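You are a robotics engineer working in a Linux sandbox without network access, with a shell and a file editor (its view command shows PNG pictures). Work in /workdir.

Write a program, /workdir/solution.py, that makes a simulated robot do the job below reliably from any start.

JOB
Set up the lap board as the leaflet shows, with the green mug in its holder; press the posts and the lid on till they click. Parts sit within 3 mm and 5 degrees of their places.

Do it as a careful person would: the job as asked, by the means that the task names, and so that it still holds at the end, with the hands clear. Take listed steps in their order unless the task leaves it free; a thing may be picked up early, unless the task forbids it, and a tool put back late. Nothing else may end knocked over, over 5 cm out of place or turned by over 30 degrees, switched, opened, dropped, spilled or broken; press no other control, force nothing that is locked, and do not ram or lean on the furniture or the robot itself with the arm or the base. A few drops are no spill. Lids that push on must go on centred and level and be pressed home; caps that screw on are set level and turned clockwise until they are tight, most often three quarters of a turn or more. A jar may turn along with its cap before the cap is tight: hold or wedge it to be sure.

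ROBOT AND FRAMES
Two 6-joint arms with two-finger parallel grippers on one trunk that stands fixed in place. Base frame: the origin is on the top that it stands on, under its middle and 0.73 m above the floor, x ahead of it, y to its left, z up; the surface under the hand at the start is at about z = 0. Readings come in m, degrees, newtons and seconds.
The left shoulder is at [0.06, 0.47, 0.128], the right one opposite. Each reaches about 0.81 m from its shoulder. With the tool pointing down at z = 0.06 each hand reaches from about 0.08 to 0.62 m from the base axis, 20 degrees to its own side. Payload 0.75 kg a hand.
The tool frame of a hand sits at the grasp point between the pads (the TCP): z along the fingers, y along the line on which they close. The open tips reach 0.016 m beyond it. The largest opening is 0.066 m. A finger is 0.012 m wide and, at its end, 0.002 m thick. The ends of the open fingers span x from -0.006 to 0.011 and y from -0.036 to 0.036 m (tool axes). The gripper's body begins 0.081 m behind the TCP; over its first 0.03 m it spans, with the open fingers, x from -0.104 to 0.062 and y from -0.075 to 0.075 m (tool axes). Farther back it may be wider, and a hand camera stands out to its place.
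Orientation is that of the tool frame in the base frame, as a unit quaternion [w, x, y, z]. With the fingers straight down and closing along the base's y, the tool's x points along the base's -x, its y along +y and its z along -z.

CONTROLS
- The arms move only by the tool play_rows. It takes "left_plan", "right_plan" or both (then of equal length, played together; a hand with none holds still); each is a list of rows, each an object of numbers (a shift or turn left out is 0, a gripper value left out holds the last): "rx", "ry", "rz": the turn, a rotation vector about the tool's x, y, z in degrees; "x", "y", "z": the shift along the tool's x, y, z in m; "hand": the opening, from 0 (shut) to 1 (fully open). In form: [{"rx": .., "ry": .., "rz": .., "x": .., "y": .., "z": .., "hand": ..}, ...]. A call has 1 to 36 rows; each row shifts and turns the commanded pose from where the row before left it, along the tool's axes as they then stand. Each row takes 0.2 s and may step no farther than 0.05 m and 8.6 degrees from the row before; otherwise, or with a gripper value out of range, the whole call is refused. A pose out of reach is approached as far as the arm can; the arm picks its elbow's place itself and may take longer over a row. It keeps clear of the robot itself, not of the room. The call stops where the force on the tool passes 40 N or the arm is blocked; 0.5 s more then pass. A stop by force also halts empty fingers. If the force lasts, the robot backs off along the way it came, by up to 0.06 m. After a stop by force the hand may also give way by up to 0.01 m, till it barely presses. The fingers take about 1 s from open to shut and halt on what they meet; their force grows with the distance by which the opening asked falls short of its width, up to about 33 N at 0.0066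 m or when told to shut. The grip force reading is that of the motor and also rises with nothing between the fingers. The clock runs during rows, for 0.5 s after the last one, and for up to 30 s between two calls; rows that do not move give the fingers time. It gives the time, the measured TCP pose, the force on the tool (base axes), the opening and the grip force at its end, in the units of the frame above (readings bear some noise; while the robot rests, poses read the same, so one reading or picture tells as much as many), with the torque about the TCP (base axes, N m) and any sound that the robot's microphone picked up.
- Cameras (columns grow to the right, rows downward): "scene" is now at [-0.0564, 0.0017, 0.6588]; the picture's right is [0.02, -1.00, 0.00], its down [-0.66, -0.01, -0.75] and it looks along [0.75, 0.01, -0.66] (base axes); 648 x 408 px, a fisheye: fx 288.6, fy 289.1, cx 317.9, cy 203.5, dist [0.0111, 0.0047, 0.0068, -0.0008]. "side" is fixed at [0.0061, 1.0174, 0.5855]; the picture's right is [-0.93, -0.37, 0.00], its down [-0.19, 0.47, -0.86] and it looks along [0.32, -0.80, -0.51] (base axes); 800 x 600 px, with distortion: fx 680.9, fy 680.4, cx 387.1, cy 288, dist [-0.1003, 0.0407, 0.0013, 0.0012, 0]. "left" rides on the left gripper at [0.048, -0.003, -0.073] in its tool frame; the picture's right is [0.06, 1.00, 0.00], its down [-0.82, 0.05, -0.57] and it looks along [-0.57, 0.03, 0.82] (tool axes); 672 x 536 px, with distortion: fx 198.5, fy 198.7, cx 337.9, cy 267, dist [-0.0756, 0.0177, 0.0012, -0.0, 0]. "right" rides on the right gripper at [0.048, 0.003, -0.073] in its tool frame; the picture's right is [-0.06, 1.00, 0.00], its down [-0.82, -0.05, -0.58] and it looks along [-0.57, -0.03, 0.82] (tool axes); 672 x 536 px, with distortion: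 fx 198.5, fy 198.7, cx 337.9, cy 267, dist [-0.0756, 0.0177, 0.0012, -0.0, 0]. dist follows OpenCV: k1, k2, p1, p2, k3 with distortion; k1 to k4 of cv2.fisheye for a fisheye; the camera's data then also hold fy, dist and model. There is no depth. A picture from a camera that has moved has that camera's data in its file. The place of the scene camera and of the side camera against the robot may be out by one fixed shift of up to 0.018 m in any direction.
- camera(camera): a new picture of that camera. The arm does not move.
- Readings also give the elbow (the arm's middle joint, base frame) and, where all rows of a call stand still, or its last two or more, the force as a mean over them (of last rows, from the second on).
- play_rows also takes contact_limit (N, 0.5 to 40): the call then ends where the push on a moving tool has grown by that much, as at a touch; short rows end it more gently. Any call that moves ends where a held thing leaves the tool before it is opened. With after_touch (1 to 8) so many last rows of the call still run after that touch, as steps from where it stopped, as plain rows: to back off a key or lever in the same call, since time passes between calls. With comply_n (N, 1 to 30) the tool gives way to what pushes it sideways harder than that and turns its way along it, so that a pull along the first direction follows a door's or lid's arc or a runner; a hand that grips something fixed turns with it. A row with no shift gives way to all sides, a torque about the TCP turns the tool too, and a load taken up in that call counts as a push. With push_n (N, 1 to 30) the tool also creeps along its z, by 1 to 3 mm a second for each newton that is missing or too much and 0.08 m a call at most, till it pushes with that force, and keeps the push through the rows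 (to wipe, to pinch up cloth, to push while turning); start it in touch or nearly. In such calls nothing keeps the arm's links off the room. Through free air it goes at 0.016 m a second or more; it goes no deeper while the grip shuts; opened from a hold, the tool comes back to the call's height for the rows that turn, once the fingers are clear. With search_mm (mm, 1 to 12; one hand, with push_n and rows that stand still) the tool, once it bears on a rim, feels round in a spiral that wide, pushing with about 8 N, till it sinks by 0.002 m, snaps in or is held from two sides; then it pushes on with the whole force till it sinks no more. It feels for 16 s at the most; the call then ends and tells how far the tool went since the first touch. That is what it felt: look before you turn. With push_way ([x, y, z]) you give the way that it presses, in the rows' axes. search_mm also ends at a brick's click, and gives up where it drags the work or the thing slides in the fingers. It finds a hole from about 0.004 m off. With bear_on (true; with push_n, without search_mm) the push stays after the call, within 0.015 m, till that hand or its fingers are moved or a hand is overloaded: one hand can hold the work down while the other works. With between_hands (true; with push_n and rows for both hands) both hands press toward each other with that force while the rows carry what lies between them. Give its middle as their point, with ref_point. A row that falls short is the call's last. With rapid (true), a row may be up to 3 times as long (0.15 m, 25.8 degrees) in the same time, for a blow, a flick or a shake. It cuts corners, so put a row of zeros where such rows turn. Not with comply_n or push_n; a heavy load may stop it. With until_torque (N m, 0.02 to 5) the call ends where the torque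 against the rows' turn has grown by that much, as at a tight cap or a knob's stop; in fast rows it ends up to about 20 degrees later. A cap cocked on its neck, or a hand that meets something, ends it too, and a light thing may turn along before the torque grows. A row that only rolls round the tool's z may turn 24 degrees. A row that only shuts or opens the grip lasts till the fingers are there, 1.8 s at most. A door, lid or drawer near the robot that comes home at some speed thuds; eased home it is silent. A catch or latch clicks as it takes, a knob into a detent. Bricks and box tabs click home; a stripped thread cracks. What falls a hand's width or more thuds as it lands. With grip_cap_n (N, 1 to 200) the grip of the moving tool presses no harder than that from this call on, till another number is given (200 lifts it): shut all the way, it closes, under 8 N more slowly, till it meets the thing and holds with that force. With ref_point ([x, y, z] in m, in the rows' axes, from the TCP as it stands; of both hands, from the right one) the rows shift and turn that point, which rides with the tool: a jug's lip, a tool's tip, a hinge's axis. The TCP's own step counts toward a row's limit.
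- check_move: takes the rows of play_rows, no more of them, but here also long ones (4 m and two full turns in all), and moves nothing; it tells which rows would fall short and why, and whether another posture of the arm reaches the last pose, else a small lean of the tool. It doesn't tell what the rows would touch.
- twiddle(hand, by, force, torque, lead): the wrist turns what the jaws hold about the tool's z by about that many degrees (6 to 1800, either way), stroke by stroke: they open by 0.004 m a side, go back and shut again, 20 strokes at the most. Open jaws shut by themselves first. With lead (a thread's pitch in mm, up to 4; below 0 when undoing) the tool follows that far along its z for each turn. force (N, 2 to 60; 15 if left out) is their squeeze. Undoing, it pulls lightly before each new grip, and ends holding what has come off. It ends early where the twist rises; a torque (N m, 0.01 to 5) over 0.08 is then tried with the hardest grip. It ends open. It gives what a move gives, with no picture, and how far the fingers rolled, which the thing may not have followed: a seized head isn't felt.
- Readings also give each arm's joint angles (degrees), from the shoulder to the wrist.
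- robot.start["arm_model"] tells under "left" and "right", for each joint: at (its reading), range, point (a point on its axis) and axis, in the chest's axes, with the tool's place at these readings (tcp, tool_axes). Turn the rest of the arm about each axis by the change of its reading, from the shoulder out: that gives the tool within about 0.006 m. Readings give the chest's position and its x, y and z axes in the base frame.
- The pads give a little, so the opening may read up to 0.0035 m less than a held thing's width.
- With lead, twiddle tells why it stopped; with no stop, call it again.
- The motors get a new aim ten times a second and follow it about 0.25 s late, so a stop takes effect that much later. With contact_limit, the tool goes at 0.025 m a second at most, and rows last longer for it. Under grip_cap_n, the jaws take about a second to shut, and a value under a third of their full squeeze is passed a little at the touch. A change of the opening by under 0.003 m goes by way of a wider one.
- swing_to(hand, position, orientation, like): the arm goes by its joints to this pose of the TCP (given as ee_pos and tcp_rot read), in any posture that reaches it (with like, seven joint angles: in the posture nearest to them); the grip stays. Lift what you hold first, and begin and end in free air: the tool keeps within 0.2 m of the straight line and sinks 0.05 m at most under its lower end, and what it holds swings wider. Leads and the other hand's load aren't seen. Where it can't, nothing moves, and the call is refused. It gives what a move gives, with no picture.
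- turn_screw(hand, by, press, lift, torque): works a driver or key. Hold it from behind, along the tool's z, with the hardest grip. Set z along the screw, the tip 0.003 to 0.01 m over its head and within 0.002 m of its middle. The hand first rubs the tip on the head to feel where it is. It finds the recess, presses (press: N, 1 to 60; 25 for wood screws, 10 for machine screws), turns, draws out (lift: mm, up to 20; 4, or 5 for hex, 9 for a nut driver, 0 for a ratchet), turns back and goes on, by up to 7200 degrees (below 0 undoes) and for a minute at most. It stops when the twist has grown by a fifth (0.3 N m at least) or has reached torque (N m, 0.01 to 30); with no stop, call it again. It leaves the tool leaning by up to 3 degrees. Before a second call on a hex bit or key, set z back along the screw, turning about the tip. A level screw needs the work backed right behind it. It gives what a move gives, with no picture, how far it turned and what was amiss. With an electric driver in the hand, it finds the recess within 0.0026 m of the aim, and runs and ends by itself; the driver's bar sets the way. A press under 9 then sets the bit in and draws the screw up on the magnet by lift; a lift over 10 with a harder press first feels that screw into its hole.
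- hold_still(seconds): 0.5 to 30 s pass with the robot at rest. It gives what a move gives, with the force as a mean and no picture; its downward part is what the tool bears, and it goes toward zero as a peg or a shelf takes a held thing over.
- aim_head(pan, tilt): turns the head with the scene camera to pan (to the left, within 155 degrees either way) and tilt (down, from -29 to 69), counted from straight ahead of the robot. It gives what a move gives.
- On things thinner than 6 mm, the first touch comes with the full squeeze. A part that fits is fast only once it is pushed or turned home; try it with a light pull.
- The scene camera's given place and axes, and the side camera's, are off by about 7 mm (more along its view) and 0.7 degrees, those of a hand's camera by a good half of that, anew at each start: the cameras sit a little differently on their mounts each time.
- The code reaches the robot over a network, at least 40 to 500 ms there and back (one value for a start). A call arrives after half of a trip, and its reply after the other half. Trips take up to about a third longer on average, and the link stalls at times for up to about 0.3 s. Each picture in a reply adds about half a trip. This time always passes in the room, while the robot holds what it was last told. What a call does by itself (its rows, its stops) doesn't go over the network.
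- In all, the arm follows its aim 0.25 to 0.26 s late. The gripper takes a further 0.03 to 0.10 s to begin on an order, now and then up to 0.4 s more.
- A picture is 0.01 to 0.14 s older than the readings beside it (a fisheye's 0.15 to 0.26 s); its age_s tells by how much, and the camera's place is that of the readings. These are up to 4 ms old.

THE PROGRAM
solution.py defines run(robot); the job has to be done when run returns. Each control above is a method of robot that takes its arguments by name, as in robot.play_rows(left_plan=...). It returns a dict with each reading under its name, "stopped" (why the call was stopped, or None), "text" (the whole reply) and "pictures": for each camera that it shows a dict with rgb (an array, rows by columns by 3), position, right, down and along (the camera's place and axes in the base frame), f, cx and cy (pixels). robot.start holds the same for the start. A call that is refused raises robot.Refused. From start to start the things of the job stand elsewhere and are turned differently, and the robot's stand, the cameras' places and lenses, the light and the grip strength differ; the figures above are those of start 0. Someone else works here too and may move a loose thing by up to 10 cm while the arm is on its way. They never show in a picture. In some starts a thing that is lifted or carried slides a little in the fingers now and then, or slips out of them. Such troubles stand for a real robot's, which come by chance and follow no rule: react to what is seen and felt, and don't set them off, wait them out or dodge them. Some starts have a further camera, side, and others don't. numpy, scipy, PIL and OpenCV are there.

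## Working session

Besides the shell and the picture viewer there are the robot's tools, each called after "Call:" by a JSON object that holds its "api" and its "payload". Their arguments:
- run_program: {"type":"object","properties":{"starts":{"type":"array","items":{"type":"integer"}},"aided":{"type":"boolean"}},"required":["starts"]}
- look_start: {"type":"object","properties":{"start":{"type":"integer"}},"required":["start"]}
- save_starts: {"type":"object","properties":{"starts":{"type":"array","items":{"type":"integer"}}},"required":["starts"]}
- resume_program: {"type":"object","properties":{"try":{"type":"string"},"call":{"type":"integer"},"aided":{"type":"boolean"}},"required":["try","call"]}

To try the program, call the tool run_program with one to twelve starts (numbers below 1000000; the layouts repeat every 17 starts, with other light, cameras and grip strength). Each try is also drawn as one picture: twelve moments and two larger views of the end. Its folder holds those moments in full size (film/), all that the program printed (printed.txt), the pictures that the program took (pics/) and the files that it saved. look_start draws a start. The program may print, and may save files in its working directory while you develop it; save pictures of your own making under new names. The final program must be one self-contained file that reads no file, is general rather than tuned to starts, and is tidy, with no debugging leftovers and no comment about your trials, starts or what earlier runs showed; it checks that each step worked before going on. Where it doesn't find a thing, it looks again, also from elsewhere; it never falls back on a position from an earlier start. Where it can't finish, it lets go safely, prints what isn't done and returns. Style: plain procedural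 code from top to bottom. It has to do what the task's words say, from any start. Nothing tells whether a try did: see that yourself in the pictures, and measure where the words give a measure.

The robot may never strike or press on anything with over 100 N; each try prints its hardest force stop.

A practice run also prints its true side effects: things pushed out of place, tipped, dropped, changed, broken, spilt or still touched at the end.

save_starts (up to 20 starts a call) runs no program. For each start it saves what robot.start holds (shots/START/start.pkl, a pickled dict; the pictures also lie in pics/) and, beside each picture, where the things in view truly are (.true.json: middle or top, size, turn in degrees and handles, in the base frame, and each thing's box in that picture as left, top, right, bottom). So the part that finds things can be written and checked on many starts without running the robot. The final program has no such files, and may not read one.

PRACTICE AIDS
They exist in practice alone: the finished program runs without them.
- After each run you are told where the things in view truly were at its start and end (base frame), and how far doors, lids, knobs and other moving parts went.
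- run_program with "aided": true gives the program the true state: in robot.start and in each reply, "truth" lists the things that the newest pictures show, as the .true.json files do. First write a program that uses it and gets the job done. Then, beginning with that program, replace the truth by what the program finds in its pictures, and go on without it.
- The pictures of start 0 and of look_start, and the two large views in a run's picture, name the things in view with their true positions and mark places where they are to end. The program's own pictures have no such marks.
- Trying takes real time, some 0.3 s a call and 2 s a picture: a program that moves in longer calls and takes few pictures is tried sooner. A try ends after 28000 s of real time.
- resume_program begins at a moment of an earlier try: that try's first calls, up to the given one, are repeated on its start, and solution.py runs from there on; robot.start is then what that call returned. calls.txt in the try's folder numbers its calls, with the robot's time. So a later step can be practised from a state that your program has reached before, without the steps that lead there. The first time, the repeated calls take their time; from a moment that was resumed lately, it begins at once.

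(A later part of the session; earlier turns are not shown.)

```bash
cd /workdir && cat src/c_arm.py src/d_vision.py
```

```text
# ---------------------------------------------------------------- the arms' geometry

SIDES = dict(left=1, right=-1)
LOWEST = np.array([-170, -98, 26, -165, 12, -170])
HIGHEST = np.array([170, 66, 172, 165, 122, 170])
UPPER_ARM, FOREARM, HAND = np.hypot(60, 300), 300, 199.7
PINCH = np.array([3.4, 0, 11])

# Balls (x, y, z, radius) that cover a finger, the rest of the hand, the forearm and the upper arm.
FINGER_BALLS = np.array([(0, 1, 14, 2), (7, 1, 14, 2), (-2, 3.5, 5, 3.5), (8, 3.5, 5, 3.5), (-4, 6.5, -5, 5),
                         (8, 6.5, -5, 5), (-6, 9.5, -17, 8), (9, 9.5, -17, 8), (-7, 18, -36, 15), (7, 18, -36, 15),
                         (3, 29, -42, 18), (2, 24, -64, 23)])
HAND_BALLS = np.array([(x, y, -96, 22) for x in (-15, 15) for y in (-60, -30, 0, 30, 60)]
                      + [(53, 0, -81, 16), (-86, 0, -122, 32), (-45, 0, -132, 22), (0, 0, -135, 35),
                         (0, 0, -168, 38), (0, 0, -200, 38)])
FOREARM_BALLS = np.array([(0, 0, z, 25 if 90 < z < 170 else 45) for z in range(0, 290, 35)])
UPPER_BALLS = np.array([(0, 0, z, 48 if z < 50 or z > 250 else 30) for z in range(300, -1, -50)])

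# The arms' bases and the head's pole as rounded boxes, and the zones that the robot won't let its hands into.
FIXTURES = np.array([(60, y, 0, 0, r, 0, top) for y in (470, -470) for r, top in ((108, 12), (74, 85), (62, 170))]
                    + [(-70, y, 50, 35, 10, 0, 70) for y in (470, -470)]
                    + [(x, 0, 0, 0, r, 0, top) for x, r, top in ((0, 52, 75), (-15, 42, 180), (-65, 60, 560))], float)
KEEP_OUT = np.array([(x, y, a, b, r, 0, 86) for y in (470, -470) for x, a, b, r in ((60, 0, 0, 116), (-70, 50, 35, 10))])
WALL = 730


def shoulder(arm):
    return np.array([60, 470 * SIDES[arm.name], 128])


def links(arm, q):
    """The poses of the upper arm, the forearm and the tool at joint angles q."""
    q = np.moveaxis(np.asarray(q, float), -1, 0)
    upper = arm.stand @ pose(*shoulder(arm), rz=q[0]) @ pose(ry=q[1])
    fore = upper @ pose(60, 0, 300, ry=q[2])
    return upper, fore, fore @ pose(z=FOREARM, rz=q[3]) @ pose(ry=q[4]) @ pose(z=HAND, rz=q[5])


def joints(arm):
    return arm.reading + arm.offsets


def tool(arm, q=None):
    return links(arm, joints(arm) if q is None else q)[2]


def solve_joints(arm, T):
    """The joint angles for tool poses T; a pose out of reach gives a straight elbow."""
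    T = inv(arm.stand) @ T
    x, y, z = np.moveaxis(T[..., :3, 3] - HAND * T[..., :3, 2] - shoulder(arm), -1, 0)
    far = np.clip(np.sqrt(x * x + y * y + z * z), 10, UPPER_ARM + FOREARM - 0.01)
    bend = np.arccos((far ** 2 - UPPER_ARM ** 2 - FOREARM ** 2) / (2 * UPPER_ARM * FOREARM))
    rise = np.arccos((far ** 2 + UPPER_ARM ** 2 - FOREARM ** 2) / (2 * far * UPPER_ARM))
    crook = np.arctan2(60, 300)
    q = np.degrees([np.arctan2(y, x), np.arctan2(np.hypot(x, y), z) - rise - crook, bend + crook])
    M = inv(pose(rz=q[0]) @ pose(ry=q[1] + q[2])) @ T
    wrist = np.degrees([np.arctan2(M[..., 1, 2], M[..., 0, 2]), np.arccos(np.clip(M[..., 2, 2], -1, 1)),
                        np.arctan2(M[..., 2, 1], -M[..., 2, 0])])
    return np.stack([*q, *wrist], -1)


def leeway(arm, q):
    """How far the joints stay inside their ranges."""
    return np.minimum(q - arm.offsets - LOWEST, HIGHEST - q + arm.offsets).min(-1)


def jacobian(arm, q, point):
    """How a point of the tool shifts, and how the tool turns, for a degree of each joint."""
    T, moved = tool(arm, q), tool(arm, q + 0.01 * np.eye(6))
    turns = Rotation.from_matrix(moved[:, :3, :3] @ T[:3, :3].T).as_rotvec(degrees=True)
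    return np.c_[apply(moved, point)[:, 0] - apply(T, point), turns].T / 0.01


def arm_balls(arm, q, opening):
    """The middles and radii of the balls that cover an arm, the fingers' first."""
    finger = FINGER_BALLS + [0, opening / 2, 0, 0]
    groups = np.vstack([finger, finger * [1, -1, 1, 1], HAND_BALLS]), FOREARM_BALLS, UPPER_BALLS
    middles = [apply(T, balls[:, :3]) for T, balls in zip(links(arm, q)[::-1], groups)]
    return np.concatenate(middles, -2), np.vstack(groups)[:, 3]


# ---------------------------------------------------------------- pictures

TABLE = np.stack(np.meshgrid(np.arange(-50., 710, 4), np.arange(-640., 641, 4), 0.), -1).reshape(-1, 3)


def project(view, points):
    """The pixels of points that are given in the camera's frame."""
    lens, k = view.lens, view.lens['dist']
    x, y, z = np.moveaxis(points, -1, 0)
    if lens['model'] == 'fisheye':
        r = np.hypot(x, y) + 1e-9
        t = np.arctan2(r, z)
        scale = t * np.polyval([k[3], k[2], k[1], k[0], 1], t * t) / r
        u, v = x * scale, y * scale
    else:
        x, y = x / np.maximum(z, 0.1), y / np.maximum(z, 0.1)
        r2 = np.minimum(x * x + y * y, 9)
        scale = np.polyval([k[4], k[1], k[0], 1], r2) + 2 * (k[2] * y + k[3] * x) * (r2 < 9)
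        u, v = x * scale + k[3] * r2, y * scale + k[2] * r2
    return np.stack([u * lens['f'] + lens['cx'], v * lens['fy'] + lens['cy']], -1)


def in_picture(view, pixels):
    return ((pixels > 6) & (pixels < np.array(view.image.shape[1::-1]) - 7)).all(-1)


def nearest(view, pixels):
    """Rows and columns for indexing a picture."""
    whole = np.clip(pixels + 0.5, 0, np.array(view.image.shape[1::-1]) - 1).astype(int)
    return whole[..., 1], whole[..., 0]


def paint(view, mask, points):
    """Marks the pixels that the hull of some points in the room covers."""
    points = apply(inv(view.T), points)
    pixels = project(view, points[unit(points)[:, 2] > 0.25])
    if len(pixels) > 2:
        cv2.fillConvexPoly(mask, cv2.convexHull(np.round(pixels).astype(np.int32)), 1)


def make_view(picture, T, balls, arm):
    """Balances a picture, rates each pixel for each colour and masks the robot."""
    image = picture['rgb'].astype(np.float32)
    greys = image[::4, ::4].reshape(-1, 3)
    greys = np.vstack([greys[(greys.min(1) > 60) & (greys.max(1) < 245)], PALETTE[:1]])
    cast = unit(PALETTE[0])
    for tolerance in (0.14, 0.07, 0.04):
        off = norm(unit(greys) - cast, axis=1)
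        chosen = greys[off <= max(tolerance, off.min())]
        cast = unit(np.median(unit(chosen), 0))
    image *= unit(PALETTE[0]) / cast * 130 / np.clip(np.percentile(chosen.mean(1), 35), 95, 170)
    hue, saturation, value = cv2.split(cv2.cvtColor(image, cv2.COLOR_RGB2HSV))
    like = np.ones((len(RGB),) + hue.shape, np.float32)
    like[COLOUR.black] = ramp(value, 85, 50)
    like[COLOUR.white] = ramp(value, 90, 200) * ramp(saturation, 0.33, 0.15)
    for name, (middle, tolerance, least, most) in HUES.items():
        like[getattr(COLOUR, name)] = (ramp(abs((hue - middle + 180) % 360 - 180), 1.6 * tolerance, tolerance)
                                       * ramp(saturation, least - 0.06, least + 0.06)
                                       * ramp(saturation, most + 0.08, most) * ramp(value, 25, 45))
    view = Record(lens=picture, T=T, image=image, like=like, arm=arm, robot=np.zeros(hue.shape, np.uint8))
    globe = unit(np.array(list(np.ndindex(3, 3, 3))) - 1.)
    for middle, radius in zip(*balls):
        paint(view, view.robot, middle + globe * (radius + 12))
    for x, y, a, b, radius, foot, top in FIXTURES[:-1]:
        paint(view, view.robot, swept('', [(radius, foot), (radius, top)], (x, y), (a, b), 16)[1].reshape(-1, 3))
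    return view


def facing(shape, T):
    """A mesh in the camera's frame: corners, faces, their normals, and planes (below 0: facing the camera)."""
    corners = apply(T, shape.corners)
    quads = corners[shape.faces]
    normals = np.cross(quads[:, 2] - quads[:, 0], quads[:, 3] - quads[:, 1])
    return corners, quads, normals, dot(normals, quads.mean(1))


def cast_rays(rays, bodies):
    """How far each ray goes, the colour that it meets, and on which of the bodies."""
    depth, colour, owner = np.full(len(rays), 9000.), np.zeros(len(rays), int), np.full(len(rays), -1)
    for body, (shape, T) in enumerate(bodies):
        ways = unit(apply(T, shape.corners))
        middle = unit(ways.mean(0))
        cone = (ways @ middle).min()
        near = np.flatnonzero(rays @ middle >= (cone if cone > 0.1 else -1))
        if not len(near):
            continue
        _, quads, normals, planes = facing(shape, T)
        front = np.flatnonzero(planes < -1e-6)
        sides = np.cross(quads[front], np.roll(quads[front], -1, 1))
        i, j = np.nonzero((rays[near] @ sides[:, 1].T <= 0) & (rays[near] @ sides[:, 3].T <= 0))
        inside = (dot(rays[near[i], None], sides[j, ::2]) <= 1e-9).all(1)
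        i, j = near[i[inside]], front[j[inside]]
        far = planes[j] / np.minimum(dot(rays[i], normals[j]), -1e-9)
        np.minimum.at(depth, i, far)
        first = far <= depth[i]
        colour[i[first]], owner[i[first]] = shape.colours[j[first]], body
    return depth, colour, owner


def outline(view, bodies):
    """Points on the first body's visible outline: where on the body, which way is out, and the colours in and out."""
    shape, T = bodies[0]
    focal = view.lens['f']
    corners, quads, _, planes = facing(shape, T)
    shown = ((planes < -1e-6) & (shape.colours != COLOUR.unseen))[shape.edges[:, 2:]]
    edges = np.vstack([shape.edges[shown[:, 0] & ~shown[:, 1]][:, :3],
                       shape.edges[shown[:, 1] & ~shown[:, 0]][:, [0, 1, 3]]])
    lengths = norm(unit(corners[edges[:, 0]]) - unit(corners[edges[:, 1]]), axis=1) * focal
    ends = np.cumsum(lengths)
    marks = np.arange(0.5, lengths.sum(), np.clip(lengths.sum() / 200, 1.5, 4))
    which = np.searchsorted(ends, marks)
    a, b = corners[edges[which, 0]], corners[edges[which, 1]]
    share = (ends[which] - marks) / lengths[which]
    weight_a, weight_b = share * norm(b, axis=1), (1 - share) * norm(a, axis=1)
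    points = (a * weight_a[:, None] + b * weight_b[:, None]) / (weight_a + weight_b)[:, None]
    out = unit(np.cross(a, b))
    out *= -np.sign(dot(out, quads[edges[which, 2]].mean(1)))[:, None]
    pixels = project(view, points)
    rays = np.vstack([unit(points) + out * step / focal for step in (-0.7, 1.2, 3)])
    depth, colour, owner = (found.reshape(3, -1) for found in cast_rays(rays, bodies))
    own = shape.colours[edges[which, 2]]
    ways = unit(project(view, points + 0.1 * unit(b - a)) - pixels)[:, ::-1] * [1, -1]
    ways *= np.sign(dot(ways, project(view, points + 0.1 * out) - pixels))[:, None]
    seen = (in_picture(view, pixels) & (points[:, 2] > 10) & (view.robot[nearest(view, pixels)] == 0)
            & (owner[0] == 0) & (colour[0] == own) & (colour[1] != own) & (colour[2] == colour[1])
            & (depth[1:] > norm(points, axis=1) - 4).all(0))
    return apply(inv(T), points)[seen], ways[seen], own[seen], colour[1, seen]


def find_edges(view, pixels, ways, inner, outer, reach):
    """How far out from each pixel the picture has an edge between the two colours, and how much that counts."""
    steps = np.arange(-reach - 3, reach + 3.1, 0.5)
    lines = pixels[:, None] + steps[:, None] * ways[:, None]
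    aside = ways[:, None, ::-1] * [1, -1]
    colours = sum(cv2.remap(view.image, (lines + k * aside).astype(np.float32), None, cv2.INTER_LINEAR,
                            borderMode=cv2.BORDER_REPLICATE) for k in (-1, 0, 1)) / 3
    by_light = (inner <= COLOUR.black) | (outer == COLOUR.black)
    contrast = unit(np.where(by_light[:, None], PALETTE[inner] - PALETTE[outer],
                             unit(PALETTE[inner]) - unit(PALETTE[outer])))
    level = dot(colours, contrast[:, None])
    fall = np.where(by_light[:, None], (level[:, 4:-6] - level[:, 6:-4]) / 2, level[:, 3:-7] - level[:, 7:-3])
    fall = np.where((inner == COLOUR.steel)[:, None], abs(fall) * 0.7, fall)
    like = view.like[(inner[:, None],) + nearest(view, lines)]
    fitting = ramp(np.maximum(like[:, :-10], like[:, 3:-7]), 0, 0.4) * (1 - 0.7 * like[:, 10:] * ~by_light[:, None])
    score = (fall * fitting)[:, 1:-1] * (fall[:, 1:-1] >= fall[:, :-2]) * (fall[:, 1:-1] > fall[:, 2:])
    steps, each = steps[6:-6], np.arange(len(pixels))
    best = np.argmax(np.sqrt(np.maximum(score, 0)) * np.exp(-0.5 * (steps / reach) ** 2), 1)
    near = colours[each[:, None], best[:, None] + np.arange(1, 12)]
    change = dot(near[:, :-2] - near[:, 2:], unit(near[:, 2] - near[:, 8])[:, None])
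    peak = change.max(1)
    change = np.maximum(change - 0.45 * peak[:, None], 0)
    shift = steps[best] + change @ np.arange(-2, 2.1, 0.5) / (change.sum(1) + 1e-9)
    return shift, (score[each, best] > 3.2) * np.clip(peak / 45, 0.3, 1) * np.where(inner == COLOUR.steel, 0.1, 1)


def fit_outline(view, shape, T, others, about, spread, reach):
    """Moves a mesh from pose T until its outline lies on the picture's edges. spread tells how far it may
    shift and turn in the frame about, and reach how many pixels off the edges may lie at first.
    The fit tells the count of outline points in sight, and the share of them that lie on edges."""
    to_camera = inv(view.T)
    others = [(other, to_camera @ at) for other, at in others]
    before, after = to_camera @ about, inv(about) @ T
    prior = np.diag(1 / np.r_[spread, 0.2] ** 2)
    x = np.zeros(7)
    for reach in [r for r in (60, 45, 32, 24, 18, 13, 10, 7, 5, 4, 3, 2, 2) if r <= reach]:
        points, ways, inner, outer = outline(view, [(shape, before @ pose(*x[:6]) @ after)] + others)
        if len(points) < 12:
            return Record(T=T, share=0, count=0, score=0)
        nudged = x[:6] + 0.01 * np.vstack([np.zeros(6), np.eye(6)])
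        pixels = project(view, apply(before @ pose(*nudged.T) @ after, points))
        shift, weight = find_edges(view, pixels[0], ways, inner, outer, reach)
        slopes = np.c_[dot(pixels[1:] - pixels[0], ways).T / 0.01, np.ones(len(points))]
        miss = shift - x[6]
        for _ in range(6):
            trust = weight / (1 + (miss / (reach / 4)) ** 2) / (0.4 + reach / 5) ** 2
            firmness = slopes.T @ (slopes * trust[:, None]) + prior
            step = np.linalg.solve(firmness, slopes.T @ (trust * (shift - x[6])) - prior @ x)
            miss = shift - x[6] - slopes @ step
        x += step
    worth = np.where(inner == COLOUR.steel, 0.15, 1)
    met, count = worth @ ((weight > 0) & (abs(miss) < 1.2)), worth.sum()
    view.shown = pixels[0], weight, miss  #dbg
    return Record(T=about @ pose(*x[:6]) @ after, share=met / count, count=count, score=met / (count + 8),
                  firmness=firmness)


def stances(kind, fallen):
    """The ways in which a thing can rest on a level surface at the origin."""
    if fallen:
        tips = [(tip, yaw) for tip in kind.lying for yaw in range(0, 360 if tip < 180 else 1, 10)]
    else:
        tips = [(0, yaw) for yaw in range(0, kind.period or 1, 10)]
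    turned = [pose(rz=yaw) @ pose(ry=tip) for tip, yaw in tips]
    return [pose(z=-apply(T, kind.shape.corners)[:, 2].min() * fallen) @ T for T in turned]


def sightings(view, kind, poses, spots, taken):
    """Puts each of the poses on each of the spots, and gives those, best first, that have most of the
    thing's colour inside its outline and least around it. Pixels that are taken count for neither."""
    like = view.like[kind.colour] * (taken == 0)
    compass = unit(np.array([(np.cos(a), np.sin(a)) for a in np.radians(range(0, 360, 30))]))
    scores, found = [], []
    for T in poses:
        marks = apply(T, kind.marks)
        pixels = project(view, apply(inv(view.T), spots + [0, 0, marks[0, 2]]))
        chosen = spots[in_picture(view, pixels) & (like[nearest(view, pixels)] > 0.45)]
        chosen = chosen[np.random.default_rng(0).permutation(len(chosen))[:30000 // len(poses)]] - marks[0] * [1, 1, 0]
        pixels = project(view, apply(inv(view.T), chosen[:, None] + marks))
        hull = np.take_along_axis(pixels, (pixels @ compass.T).argmax(1)[..., None], 1)
        hull += 3.5 * compass + 0.08 * (hull - hull.mean(1, keepdims=True))
        around = np.hstack([hull + share * (np.roll(hull, 1, 1) - hull) for share in (0, 0.33, 0.67)])
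        lengths = np.tile(norm(np.roll(hull, 1, 1) - hull, axis=-1), 3)
        pixels += 1.2 * unit(pixels.mean(1, keepdims=True) - pixels)
        scores.append(like[nearest(view, pixels)].mean(1) - dot(like[nearest(view, around)], lengths) / lengths.sum(1))
        found.append(np.tile(T, (len(chosen), 1, 1)))
        found[-1][:, :3, 3] += chosen
    scores, found = np.concatenate(scores), np.concatenate(found)
    places = apply(found, kind.marks[:4])
    best = []
    while len(best) < 8 and len(scores) and scores.max() > 0.12:
        best.append(found[scores.argmax()])
        scores[norm(places - places[scores.argmax()], axis=-1).max(1) < 0.25 * norm(np.ptp(kind.marks, axis=0))] = 0
    return best
```

```bash
cd /workdir && cat src/e_plan.py src/f_motion.py
```

```text
# ---------------------------------------------------------------- planning

def grips(height, tilts, radius=0, lean=0, bearings=(0,), along=0):
    """Tool poses in a part's frame that pinch it across its middle or, with a radius, across its wall."""
    return np.array([pose(rz=bearing) @ pose(along, radius, height, rx=-lean) @ pose(rz=flip) @ pose(ry=180 - tilt)
                     @ pose(*-PINCH) for bearing in bearings for flip in (0, 180)[:2 if radius or along else 1]
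                     for tilt in range(-tilts, tilts + 1, 5)])


def part(grips, width, opening, depth, base='board', seat=TOP, click=0, play=0, wobble=(1, 6, 1)):
    """How a part is handled: its grips and their width, the opening to come with, how deep it goes in, what it
    is set on and how high, the hardest push (N) for its click, how far off the middle it may be let go where
    nothing centres it, and how far it may turn in the fingers."""
    release = max(width + 10, 21)
    return Record(**locals())


PARTS = dict(
    pad=part(grips(10, 30), 58, 66, 5, play=2),
    post=part(grips(38, 60), 20, 44, 12, click=22),
    ring=part(grips(8, 35, 42.6, bearings=(35, 60, 85)), 9, 30, 22, seat=76, wobble=(4, 4, 4)),
    mug=part(grips(110, 45, 39, 4), 3, 24, 64, seat=29, play=1.2, wobble=(4, 4, 6)),
    lid=part(grips(19, 40), 24, 46, 8, 'mug', 118, click=30),
    straw=part(grips(172, 80), 8, 34, 145, 'lid', -114),
    cup=part(grips(26, 55), 39, 60, 9, play=2),
    bowl=part(grips(31, 35, 51, 15), 3, 24, 8, play=1.3, wobble=(4, 4, 6)),
    spoon=part(np.vstack([grips(17, 60, along=x) for x in (-20, 10, 25, 39)] + [grips(12, 60, along=64)]),
               26, 38, 8, play=1.3))

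PARKED = np.array([0, -30, 90, 0, 108, 0.])


def box_gaps(points, boxes):
    """How far points lie outside the nearest of some rounded boxes."""
    gaps = np.inf
    for x, y, a, b, radius, foot, top in boxes:
        aside = np.hypot(np.maximum(abs(points[..., 0] - x) - a, 0), np.maximum(abs(points[..., 1] - y) - b, 0)) - radius
        over = np.maximum(points[..., 2] - top, foot - points[..., 2])
        gaps = np.minimum(gaps, np.hypot(np.maximum(aside, 0), np.maximum(over, 0))
                          + np.minimum(np.maximum(aside, over), 0))
    return gaps


def room(w, middles, radii, but, ease):
    """The least gap between some balls and everything but one thing. Gaps under fingertips count ease times."""
    ease = np.where(radii < 4, ease, 1)
    gaps = np.minimum(box_gaps(middles, FIXTURES), WALL - middles[..., 0]) - radii
    gaps = np.minimum(gaps, (middles[..., 2] - radii) * ease)
    for thing in w.things:
        if thing is not but:
            gap = box_gaps(apply(inv(thing.T), middles), thing.kind.bulk) - radii
            gaps = np.minimum(gaps, gap * ease if thing.name == 'board' else gap)
    return gaps.min(-1)


def clearance(w, arm, q, opening, but=None, load=None, ease=1):
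    """The least gap around the arm at joint angles q, with the points of its load in the tool's frame."""
    middles, radii = arm_balls(arm, np.stack([q, q - arm.offsets]), opening)
    (middles, as_read), radii = middles[..., :-3, :], radii[:-3]
    allowed = (box_gaps(apply(inv(arm.stand), as_read), KEEP_OUT) - radii).min(-1)
    if load is not None:
        middles = np.concatenate([middles, apply(tool(arm, q), load)], -2)
        radii = np.r_[radii, np.full(len(load), 4)]
    return np.minimum(room(w, middles, radii, but, ease), 2 * allowed + 2)


def effort(w, arm, poses, rise, opening, but, slack=0):
    """How awkward it is to come down by rise on each of some tool poses; infinite where it can't be done."""
    q = np.stack([solve_joints(arm, pose(z=z) @ poses) for z in np.linspace(0, rise, 3)], -2)
    spare = leeway(arm, q).min(-1) + slack
    able = (spare > 0) & (np.ptp(q, axis=-2).max(-1) < 70) & (abs(q[..., 0, 0]) < 125)
    able &= norm(apply(poses, [0, 0, -HAND])[..., 0, :2] - shoulder(arm)[:2], axis=-1) > 105
    cost = np.full(able.shape, np.inf)
    if able.any():
        gap = clearance(w, arm, q[able], opening, but, ease=5).min(-1) + slack
        q, tilt = q[able][:, 0], angle(poses[able][:, :3, 2], [0, 0, -1])
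        cost[able] = (np.where(gap > 2, (18 / np.maximum(gap, 2)) ** 2, np.inf) + 6 / (spare[able] + 1.5)
                      + (q[:, 3] / 70) ** 2 + (q[:, 5] / 200) ** 2 + (tilt / 25) ** 2
                      + sum(6 * ramp(norm(q - failed, axis=1), 40, 10) for failed in arm.failures))
    return cost


def symmetries(thing):
    return pose(rz=np.arange(0, 360, thing.kind.period or 10))


def pick_rise(thing):
    return 70 if thing.name in ('post', 'straw') else 50


def plan_move(w, arm, thing, start, goal):
    """The cost of moving a part with this arm, and the tool's pose on the part for it."""
    part = PARTS[thing.name]
    held = symmetries(thing)[:, None] @ part.grips
    placing = effort(w, arm, goal @ held, part.depth + 20, part.release, thing).min(0)
    held, placing = held[:, placing < np.inf], placing[placing < np.inf]
    if not len(placing):
        return np.inf, None
    cost = effort(w, arm, start @ held, pick_rise(thing), part.opening, thing) + placing
    aslant = abs(start @ held)[..., 2, 1] - abs(held[..., 2, 1]) > 0.15
    lever = norm(apply(held, PINCH)[..., 0, :2], axis=-1)
    skewed = (abs(inv(held)[..., 1, 3]) > 20) & (abs(held[..., 2, 0]) > 0.53)
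    cost += 50 * aslant + 40 * skewed + (lever / 35) ** 4 + (held[..., 2, 0] > 0.05)
    return cost.min(), held[np.unravel_index(cost.argmin(), cost.shape)] if cost.min() < np.inf else None


def raised(arm, q, rise):
    """Joint angles with the tool that much higher, drawn in and tipped as far as the arm needs."""
    T = pose(z=rise) @ tool(arm, q)
    wrist = apply(T, [0, 0, -HAND])[0] - shoulder(arm)
    most = np.sqrt(max(595 ** 2 - wrist[2] ** 2, 200 ** 2))
    T[:2, 3] -= unit(wrist[:2]) * (norm(wrist[:2]) - np.clip(norm(wrist[:2]), 140, most))
    return np.clip(solve_joints(arm, T), LOWEST + arm.offsets, HIGHEST + arm.offsets)


def between(arm, a, b, step):
    """Joint angles from a (left out) to b, by which the tool moves step mm, or a fifth as many degrees, at most."""
    way = tool(arm, np.linspace(a, b, 9))
    changes = unpose(inv(way[:-1]) @ way[1:]).reshape(8, 2, 3)
    length = max((norm(changes, axis=-1) * [8, 44]).max(), abs(b - a).max() * 5)
    return np.linspace(a, b, int(length / step) + 2)[1:]


def plan_path(w, arm, goal):
    """The corners of a clear way to the joint angles goal."""
    start = joints(arm)
    load = apply(arm.hold, arm.held.kind.skin) if arm.held else None
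    ends = []
    for q in (start, goal):
        ends += [q] + [raised(arm, q, rise) for rise in (35, 70, 120, 190)] + [np.r_[q[0], PARKED[1:5], q[5]]]
    ends = np.array(ends)
    here, there = clearance(w, arm, ends[[0, 6]], arm.opening, arm.held, load)
    allowed = min(8, here - 2, max(there - 2, -3))
    costs = np.zeros((12, 12))
    for i, j in zip(*np.triu_indices(12, 1)):
        if i < 6 <= j or i in (0, 6):
            way = between(arm, ends[i], ends[j], 25)
            gaps = clearance(w, arm, way, arm.opening, arm.held, load)
            costs[i, j] = 6 + len(way) + (np.maximum(35 - gaps, 0) ** 2).sum() / 30 if gaps.min() > allowed else np.inf
    total = costs[0, :6, None] + costs[:6, 6:] + costs[6, 6:]
    if total.min() == np.inf:
        raise Trouble('there is no clear way for the %s arm' % arm.name)
    i, j = np.unravel_index(total.argmin(), total.shape)
    return [ends[k] for k in dict.fromkeys([i, 6 + j, 6]) if k]


# ---------------------------------------------------------------- moving

# For each joint: N mm per degree, and the degrees by which friction holds it back.
STIFFNESS = np.radians([77, 225, 215, 47, 80, 47]) * 1000
STICTION = np.array([0.24, 0.58, 0.44, 0.08, 0.13, 0.27])


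def read(w, reply):
    """Takes in a reply: the joint angles, refined by the finer reading of the TCP, the openings and clicks."""
    for arm in w.arms:
        side = SIDES[arm.name]
        q = np.delete(reply[arm.name + '_joint angles'], 2) * [-side, 1, 1, -side, 1, -side]
        slopes = jacobian(arm, q, [0, 0, 0])[:3]
        miss = apply(arm.stand, np.multiply(reply[arm.name + '_ee_pos'], 1000))[0] - tool(arm, q)[:3, 3]
        arm.reading = q + slopes.T @ np.linalg.solve(slopes @ slopes.T + 3 * np.eye(3), miss)
        arm.opening = reply[arm.name + '_opening'] * 1000
        arm.force = np.array(reply[arm.name + '_ft_force'])
    w.clicked |= 'snap' in reply['text'] or 'click' in reply['text']


def sag(arm, q):
    """How far the arm's weight draws the joints from their command."""
    upper, fore, hand = np.sin(np.radians(np.cumsum(q[[1, 2, 4]]) + [11, 0, 0]))
    return arm.bias + [0, 0.85 * upper + 0.55 * fore + 0.07 * hand, 0.55 * fore + 0.07 * hand, 0, 0.2 * hand, 0]


def guess_command(arm):
    """At the start and after a stop, the command from which rows count is only roughly known."""
    arm.command, arm.anchored = arm.reading - sag(arm, arm.reading), False


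def anchor(w, arm):
    """Sets the command to a known pose where the arm is."""
    guess_command(arm)
    T = inv(arm.stand) @ tool(arm, arm.command)
    with suppress(w.robot.Refused):
        read(w, w.robot.swing_to(hand=arm.name, position=(T[:3, 3] / 1000).tolist(),
                                 orientation=np.roll(Rotation.from_matrix(T[:3, :3]).as_quat(), 1).tolist()))
        arm.anchored = True


def send(w, arm, rows, **options):
    reply = w.robot.play_rows(**{arm.name + '_plan': rows}, **options)
    read(w, reply)
    if reply['stopped'] or 'out of reach' in reply['text']:
        guess_command(arm)
        raise Trouble(reply['stopped'] or 'the %s arm fell short' % arm.name)


def play(w, arm, commands):
    """Takes the command through a list of joint angles."""
    commands = np.vstack([between(arm, a, b, 45) for a, b in zip([arm.command] + commands, commands)])
    for some in np.array_split(commands, (len(commands) + 35) // 36):
        poses = tool(arm, np.vstack([arm.command, some]))
        steps = unpose(inv(poses[:-1]) @ poses[1:]) / [1000, 1000, 1000, 1, 1, 1]
        send(w, arm, [dict(zip(('x', 'y', 'z', 'rx', 'ry', 'rz'), step)) for step in steps.tolist()])
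        arm.command = some[-1]


def follow(w, arm, way, free=True):
    """Moves through a list of joint angles, leading by sag and friction. In free air it learns from the miss."""
    leads = STICTION * np.clip(np.diff([joints(arm), *way], axis=0) / 0.04, -1, 1)
    play(w, arm, [q - arm.offsets - sag(arm, q) + lead for q, lead in zip(way, leads)])
    arm.bias = np.clip(arm.bias + free * 0.35 * np.clip(joints(arm) - way[-1], -1, 1), -2, 2)


def glide(w, arm, T, step=12, free=True):
    """Moves the tool in a straight line to the pose T, slowing down towards it."""
    now = tool(arm)
    change = unpose(inv(now) @ T)
    count = int(max(norm(change[:3]) / step, norm(change[3:]) / 3)) + 2
    shares = 1 - np.linspace(1, 0, count + 1)[1:] ** 1.5
    follow(w, arm, solve_joints(arm, now @ pose(*np.outer(change, shares))), free)


def travel(w, arm, goal):
    """Moves to the joint angles goal by a clear way."""
    if not arm.anchored and clearance(w, arm, joints(arm), arm.opening, arm.held) > 30:
        anchor(w, arm)
    corners = [joints(arm)] + plan_path(w, arm, goal)
    way = np.vstack([between(arm, a, b, 30 if arm.held else 40) for a, b in zip(corners, corners[1:])])
    follow(w, arm, way)


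def settle(w, arm, T, point, tolerance):
    """Nudges the tool until a point of it is where the pose T has it. The wrist alone makes fine corrections."""
    scale = np.array([tolerance, tolerance, 1.6, 1.2, 1.2, 1.5])
    for allowed in [1] * 5 + [1.2, 1.4, 1.6, 1.8, 2, 2.5, 3]:
        q, now = joints(arm), tool(arm)
        miss = np.r_[(apply(T, point) - apply(now, point))[0], unpose(T @ inv(now))[3:]] / scale
        if max(norm(miss[:2]), abs(miss[2:]).max()) < allowed:
            return
        if arm.force[2] > 13 or norm(arm.force) > 25:
            break
        slopes = jacobian(arm, q, point) / scale[:, None]
        step = np.r_[0, 0, 0, np.linalg.lstsq(slopes[:, 3:], miss, rcond=None)[0]]
        if abs(miss - slopes @ step).max() > 0.8 * allowed:
            step = np.linalg.solve(slopes.T @ slopes + 0.05 * np.eye(6), slopes.T @ miss)
        follow(w, arm, q + np.outer([0.5, 0.9], step))
    raise Trouble('the %s hand does not get to its place' % arm.name)


def press(w, arm, T, point, forces):
    """Bears down on a point of the tool, which is held up at the pose T, with one force (N) after the other."""
    q = solve_joints(arm, T)
    give = np.degrees(jacobian(arm, q, point)[2]) / STIFFNESS
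    play(w, arm, [q - arm.offsets - sag(arm, q) - force * give for force in forces])


def set_fingers(w, arm, opening):
    send(w, arm, [{'hand': min(opening / 66, 1)}])


def rise(w, arm, height):
    follow(w, arm, [raised(arm, joints(arm), z) for z in np.linspace(0, height, int(height / 15) + 2)[1:]])


def park(w, arm):
    if abs(joints(arm) - PARKED).max() > 12:
        travel(w, arm, PARKED)
```

```bash
cd /workdir && cat src/g_look.py
```

```text
# ---------------------------------------------------------------- finding things

NOWHERE = pose(-9000, 0, -9000)
IN_BLOCK = pose(z=5)


def camera_pose(picture):
    turn = Rotation.from_matrix(np.transpose([picture['right'], picture['down'], picture['along']]))
    return pose(*np.multiply(picture['position'], 1000), *turn.as_rotvec(degrees=True))


def look(w, arm=None):
    """A view from an arm's camera, or from the scene camera."""
    read(w, w.robot.hold_still(seconds=0.5))
    name = arm.name if arm else 'scene'
    picture = w.robot.camera(camera=name)['pictures'][name]
    balls = [arm_balls(other, joints(other), other.opening) for other in w.arms if other is not arm]
    balls = [np.concatenate(each) for each in zip(*balls)]
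    return make_view(picture, tool(arm) @ arm.mount if arm else camera_pose(picture) @ w.scene_error, balls, arm)


def fit_thing(w, view, thing, T, about, spread, reach):
    others = [(other.kind.shape, other.T) for other in w.things if other is not thing]
    if view.arm:
        others.append((fingers(view.arm.opening), tool(view.arm)))
    return fit_outline(view, thing.kind.shape, T, others, about, spread, reach)


def fit_resting(w, view, thing, T, point=(0, 0, 0), doubt=10):
    """Fits a thing that rests within about doubt of the pose T, truest at the given point of it.
    It keeps its tilt and its height; the fit's rise tells how much higher it seemed to be."""
    about = pose(*apply(T, point)[0])
    far = norm(about[:3, 3] - view.T[:3, 3])
    reach = np.clip(doubt * (4 if thing.name in ('board', 'leaflet') else 1) * view.lens['f'] / far, 5, 18)
    tilt = 1 if thing.name == 'straw' else 0.3
    fit = fit_thing(w, view, thing, T, about, [doubt, doubt, 0.6 + far / 250, tilt, tilt, doubt], reach)
    x, y, fit.rise, _, _, yaw = unpose(inv(about) @ fit.T @ inv(T) @ about)
    fit.T = about @ pose(x, y, rz=yaw if thing.kind.period or T[2, 2] < 0.99 else 0) @ inv(about) @ T
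    return fit


def shift(w, thing, T):
    """Notes a thing's new pose, and takes along what stands on it."""
    for other in w.things:
        if other.on is thing:
            shift(w, other, T @ inv(thing.T) @ other.T)
    thing.T = T


def named(w, name):
    return next(thing for thing in w.things if thing.name == name)


def apart(A, B):
    """How far two poses lie apart, seen from above."""
    return norm(A[:2, 3] - B[:2, 3])


def search(w, view, thing, fallen):
    """Fits of a thing, upright or fallen, wherever a view shows its colour and no other thing accounts for it."""
    if thing.name == 'straw' and not fallen:
        fit = fit_resting(w, view, thing, named(w, 'block').T @ IN_BLOCK)
        fit.T = named(w, 'block').T @ IN_BLOCK
        return [fit]
    taken, spots = view.robot.copy(), TABLE.copy()
    if view.arm:
        for corners in np.split(fingers(view.arm.opening).corners, 2):
            paint(view, taken, apply(tool(view.arm), corners))
    for other in w.things:
        if other is not thing and (other.name == 'leaflet' or other.kind.colour == thing.kind.colour):
            paint(view, taken, apply(other.T, other.kind.shape.corners))
        elif other is not thing and other.name == 'board':
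            spots[box_gaps(apply(inv(other.T), spots + [0, 0, 9]), other.kind.bulk) < 0, 2] = TOP
    poses = stances(thing.kind, fallen)
    found = sightings(view, thing.kind, poses[:3] + poses[-2:] if thing.name == 'leaflet' else poses, spots, taken)
    if fallen or thing.name in ('board', 'spoon'):
        middles = [pose(*apply(T, thing.kind.marks).mean(0)) for T in found]
        found += [middle @ pose(rz=180) @ inv(middle) @ T for middle, T in zip(middles, found)]
    return [fit_resting(w, view, thing, T, thing.kind.marks.mean(0)) for T in found]


def locate(w, view, thing, point=(0, 0, 0), least=0.7):
    """A thing's pose in a view, be it where it was or elsewhere; None if the view doesn't show it."""
    fits = [fit_resting(w, view, thing, thing.T, point)]
    if fits[0].share < 0.75:
        fits += [fit_resting(w, view, thing, thing.goal, point)] + search(w, view, thing, False)
        if thing.kind.lying and max(fit.share for fit in fits) < (0.7 if thing.goal is NOWHERE else 0.93):
            fits += search(w, view, thing, True)
    best = max(fits, key=lambda fit: fit.score)
    if view.arm and 0.3 < best.share < 0.8 and thing.name in PARTS:
        askew = fit_thing(w, view, thing, best.T, pose(*apply(best.T, point)[0]), [8] * 6, 18)
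        best = askew if askew.score > best.score + 0.15 else best
    return best.T if best.share > least else None


def track(w, view, thing, point=(0, 0, 0), doubt=3):
    """Measures a thing anew in a hand's view, and tells whether it is still there, as far as that shows.
    Things rest at known heights, so a height that seems to be off is put down to the arm."""
    fit = fit_resting(w, view, thing, thing.T, point, doubt)
    if fit.share > 0.7 and fit.count > 20:
        shift(w, thing, fit.T)
        view.T, view.arm.stand = pose(z=-fit.rise) @ [view.T, view.arm.stand]
    return fit.share > 0.4 or fit.count < 25


def track_base(w, view, base, point):
    """Measures the board, and what stands on it as a base, near a point of the base."""
    board = named(w, 'board')
    if base.on:
        track(w, view, board, apply(inv(board.T) @ base.T, point) * [1, 1, 0])
    if not track(w, view, base, point):
        raise Trouble('the %s is not where it was' % base.name)


def survey(w):
    """Follows up with the scene camera whatever is missing or has been moved."""
    view = look(w)
    for thing in w.things:
        fit = fit_resting(w, view, thing, thing.T)
        if thing.T is NOWHERE or fit.count > 20 and fit.share < (0.3 if thing.on else 0.6):
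            T = locate(w, view, thing, least=0.85 if thing.on else 0.7)
            if T is not None and apart(T, thing.T if thing.on else thing.missed) > 20:
                shift(w, thing, T)
                thing.on = None
        elif fit.share > 0.7 and not thing.on and apart(fit.T, thing.T) > 8 and thing.name != 'straw':
            shift(w, thing, fit.T)


def hunt(w, thing):
    """Looks for a missing thing with the hand cameras, from all over the table."""
    for least in (0.7, 0.5):
        for arm in w.arms:
            for waist in (35, -10, -50, -85):
                travel(w, arm, np.array([waist * SIDES[arm.name], 0, 70, 0, 95, 0]))
                T = locate(w, look(w, arm), thing, least=least)
                if T is not None:
                    shift(w, thing, T)
                    park(w, arm)
                    return
            park(w, arm)
    raise Trouble('the %s is nowhere to be seen' % thing.name)


# ---------------------------------------------------------------- calibration

def viewpoints(w, arm, count):
    """Joint angles from which the hand camera sees the whole board, as unlike each other as may be."""
    middle = named(w, 'board').T[:3, 3]
    x, y, _ = middle - shoulder(arm)
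    aside, tilt, roll, far = np.reshape(np.meshgrid([0, -15, 15, -30, 30], [30, 0, 15, 45], [0, -60, 60],
                                                    [220, 180, 260]), (4, -1))
    q = solve_joints(arm, pose(*middle, rz=np.degrees(np.arctan2(y, x))) @ pose(rx=aside) @ pose(ry=180 - tilt)
                     @ pose(z=-far, rz=roll))
    q = q[(leeway(arm, q) > 5) & (clearance(w, arm, q, 66) > 70)]
    if len(q) < count:
        raise Trouble('there is no room to look at the board')
    chosen = [q[0]]
    while len(chosen) < count:
        chosen.append(q[norm((q[:, None] - chosen) * [1, 1, 1, 1, 1, 0.5], axis=-1).min(1).argmax()])
    return chosen[:1] + sorted(chosen[1:], key=lambda q: q[5])


def measurement(view, fit, about):
    """A fitted pose in the camera's frame, with the weights for its errors."""
    doubt = 4 * inv(fit.firmness)[:6, :6] + np.diag([0.28, 0.28, 0.28, 0.14, 0.14, 0.14]) ** 2
    return Record(T=inv(view.T) @ fit.T @ about, weights=inv(np.linalg.cholesky(doubt)))


def measure_board(w, view):
    """The board's pose in a view whose own pose may be well off."""
    board = named(w, 'board')
    fit = fit_thing(w, view, board, board.T, board.T, [30, 30, 15, 5, 5, 8], 45 if view.arm else 13)
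    if fit.share < 0.75:
        fit = max([fit_thing(w, view, board, board.T @ pose(x, y), board.T, [30, 30, 15, 5, 5, 8], 24)
                   for x in (-30, 0, 30) for y in (-30, 0, 30)], key=lambda fit: fit.score)
    fit = fit_thing(w, view, board, fit.T, fit.T, [30, 30, 30, 8, 8, 8], 4)
    return measurement(view, fit, pose()) if fit.share > 0.75 else None


def measure_fingers(view):
    """The pose of the point between the open fingers in the hand camera's frame."""
    T = tool(view.arm)
    fit = fit_outline(view, fingers(view.arm.opening), T, [], T @ pose(*PINCH), [6, 6, 6, 1, 1, 1], 18)
    return measurement(view, fit, pose(*PINCH)) if fit.share > 0.75 else None


def adjust(w, shots):
    """Finds the joints' offsets, the arms' stands, the cameras' mounts and the board's pose that explain the
    shots best. Tells the worst error that is left, in standard deviations."""
    board = named(w, 'board')
    level = pose(*unpose(board.T) * [1, 1, 0, 0, 0, 1])
    spread = np.array([[1.5, 0.6, 0.8, 4, 2, 5], [4, 4, 4, 0.4, 0.4, 0.4], [6, 4, 1, 0.4, 0.4, 0]] * 2
                      + [[12, 12, 12, 0.7, 0.7, 0.7], [99, 99, 0.3, 0.02, 0.02, 20]])

    def errors(x):
        rows = x.reshape(8, 6) * spread
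        for arm, (offsets, mount, stand) in zip(w.arms, (rows[:3], rows[3:6])):
            arm.offsets, arm.mount = offsets, pose(*mount) @ arm.given_mount
            arm.stand = pose(*shoulder(arm)) @ pose(*stand) @ pose(*-shoulder(arm))
        w.scene_error, board.T = pose(*rows[6]), level @ pose(*rows[7])
        misses = [x]
        for arm, reading, target, seen in shots:
            if target == 'fingers':
                expected = inv(arm.mount) @ pose(*PINCH)
            else:
                expected = inv(tool(arm, reading + arm.offsets) @ arm.mount if arm else reading @ w.scene_error) @ board.T
            misses.append(seen.weights @ unpose(inv(seen.T) @ expected))
        return np.concatenate(misses)

    misses = errors(least_squares(errors, np.zeros(48), method='lm', xtol=1e-4, ftol=1e-4).x)
    board.T = pose(*unpose(board.T) * [1, 1, 0, 0, 0, 1])
    return abs(misses).max()


def calibrate(w):
    """Looks at the board with all cameras to learn where the arms and the cameras truly are."""
    if named(w, 'board').T is NOWHERE:
        hunt(w, named(w, 'board'))
    view = look(w)
    shots = [(None, camera_pose(view.lens), 'board', measure_board(w, view))]
    for arm in w.arms:
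        for q in viewpoints(w, arm, 6):
            travel(w, arm, q)
            view = look(w, arm)
            shots += [(arm, arm.reading, 'board', measure_board(w, view)),
                      (arm, arm.reading, 'fingers', measure_fingers(view))]
            shots = [shot for shot in shots if shot[3]]
            if adjust(w, shots) > 8:
                adjust(w, [])
                raise Trouble('the views of the board disagree')
        targets = [target for by, _, target, _ in shots if by is arm]
        if targets.count('board') < 4 or 'fingers' not in targets:
            raise Trouble('the %s camera did not see the board well' % arm.name)
        park(w, arm)
    for thing in w.things:
        if thing.name not in ('board', 'leaflet'):
            thing.T = NOWHERE
    w.calibrated = True
```

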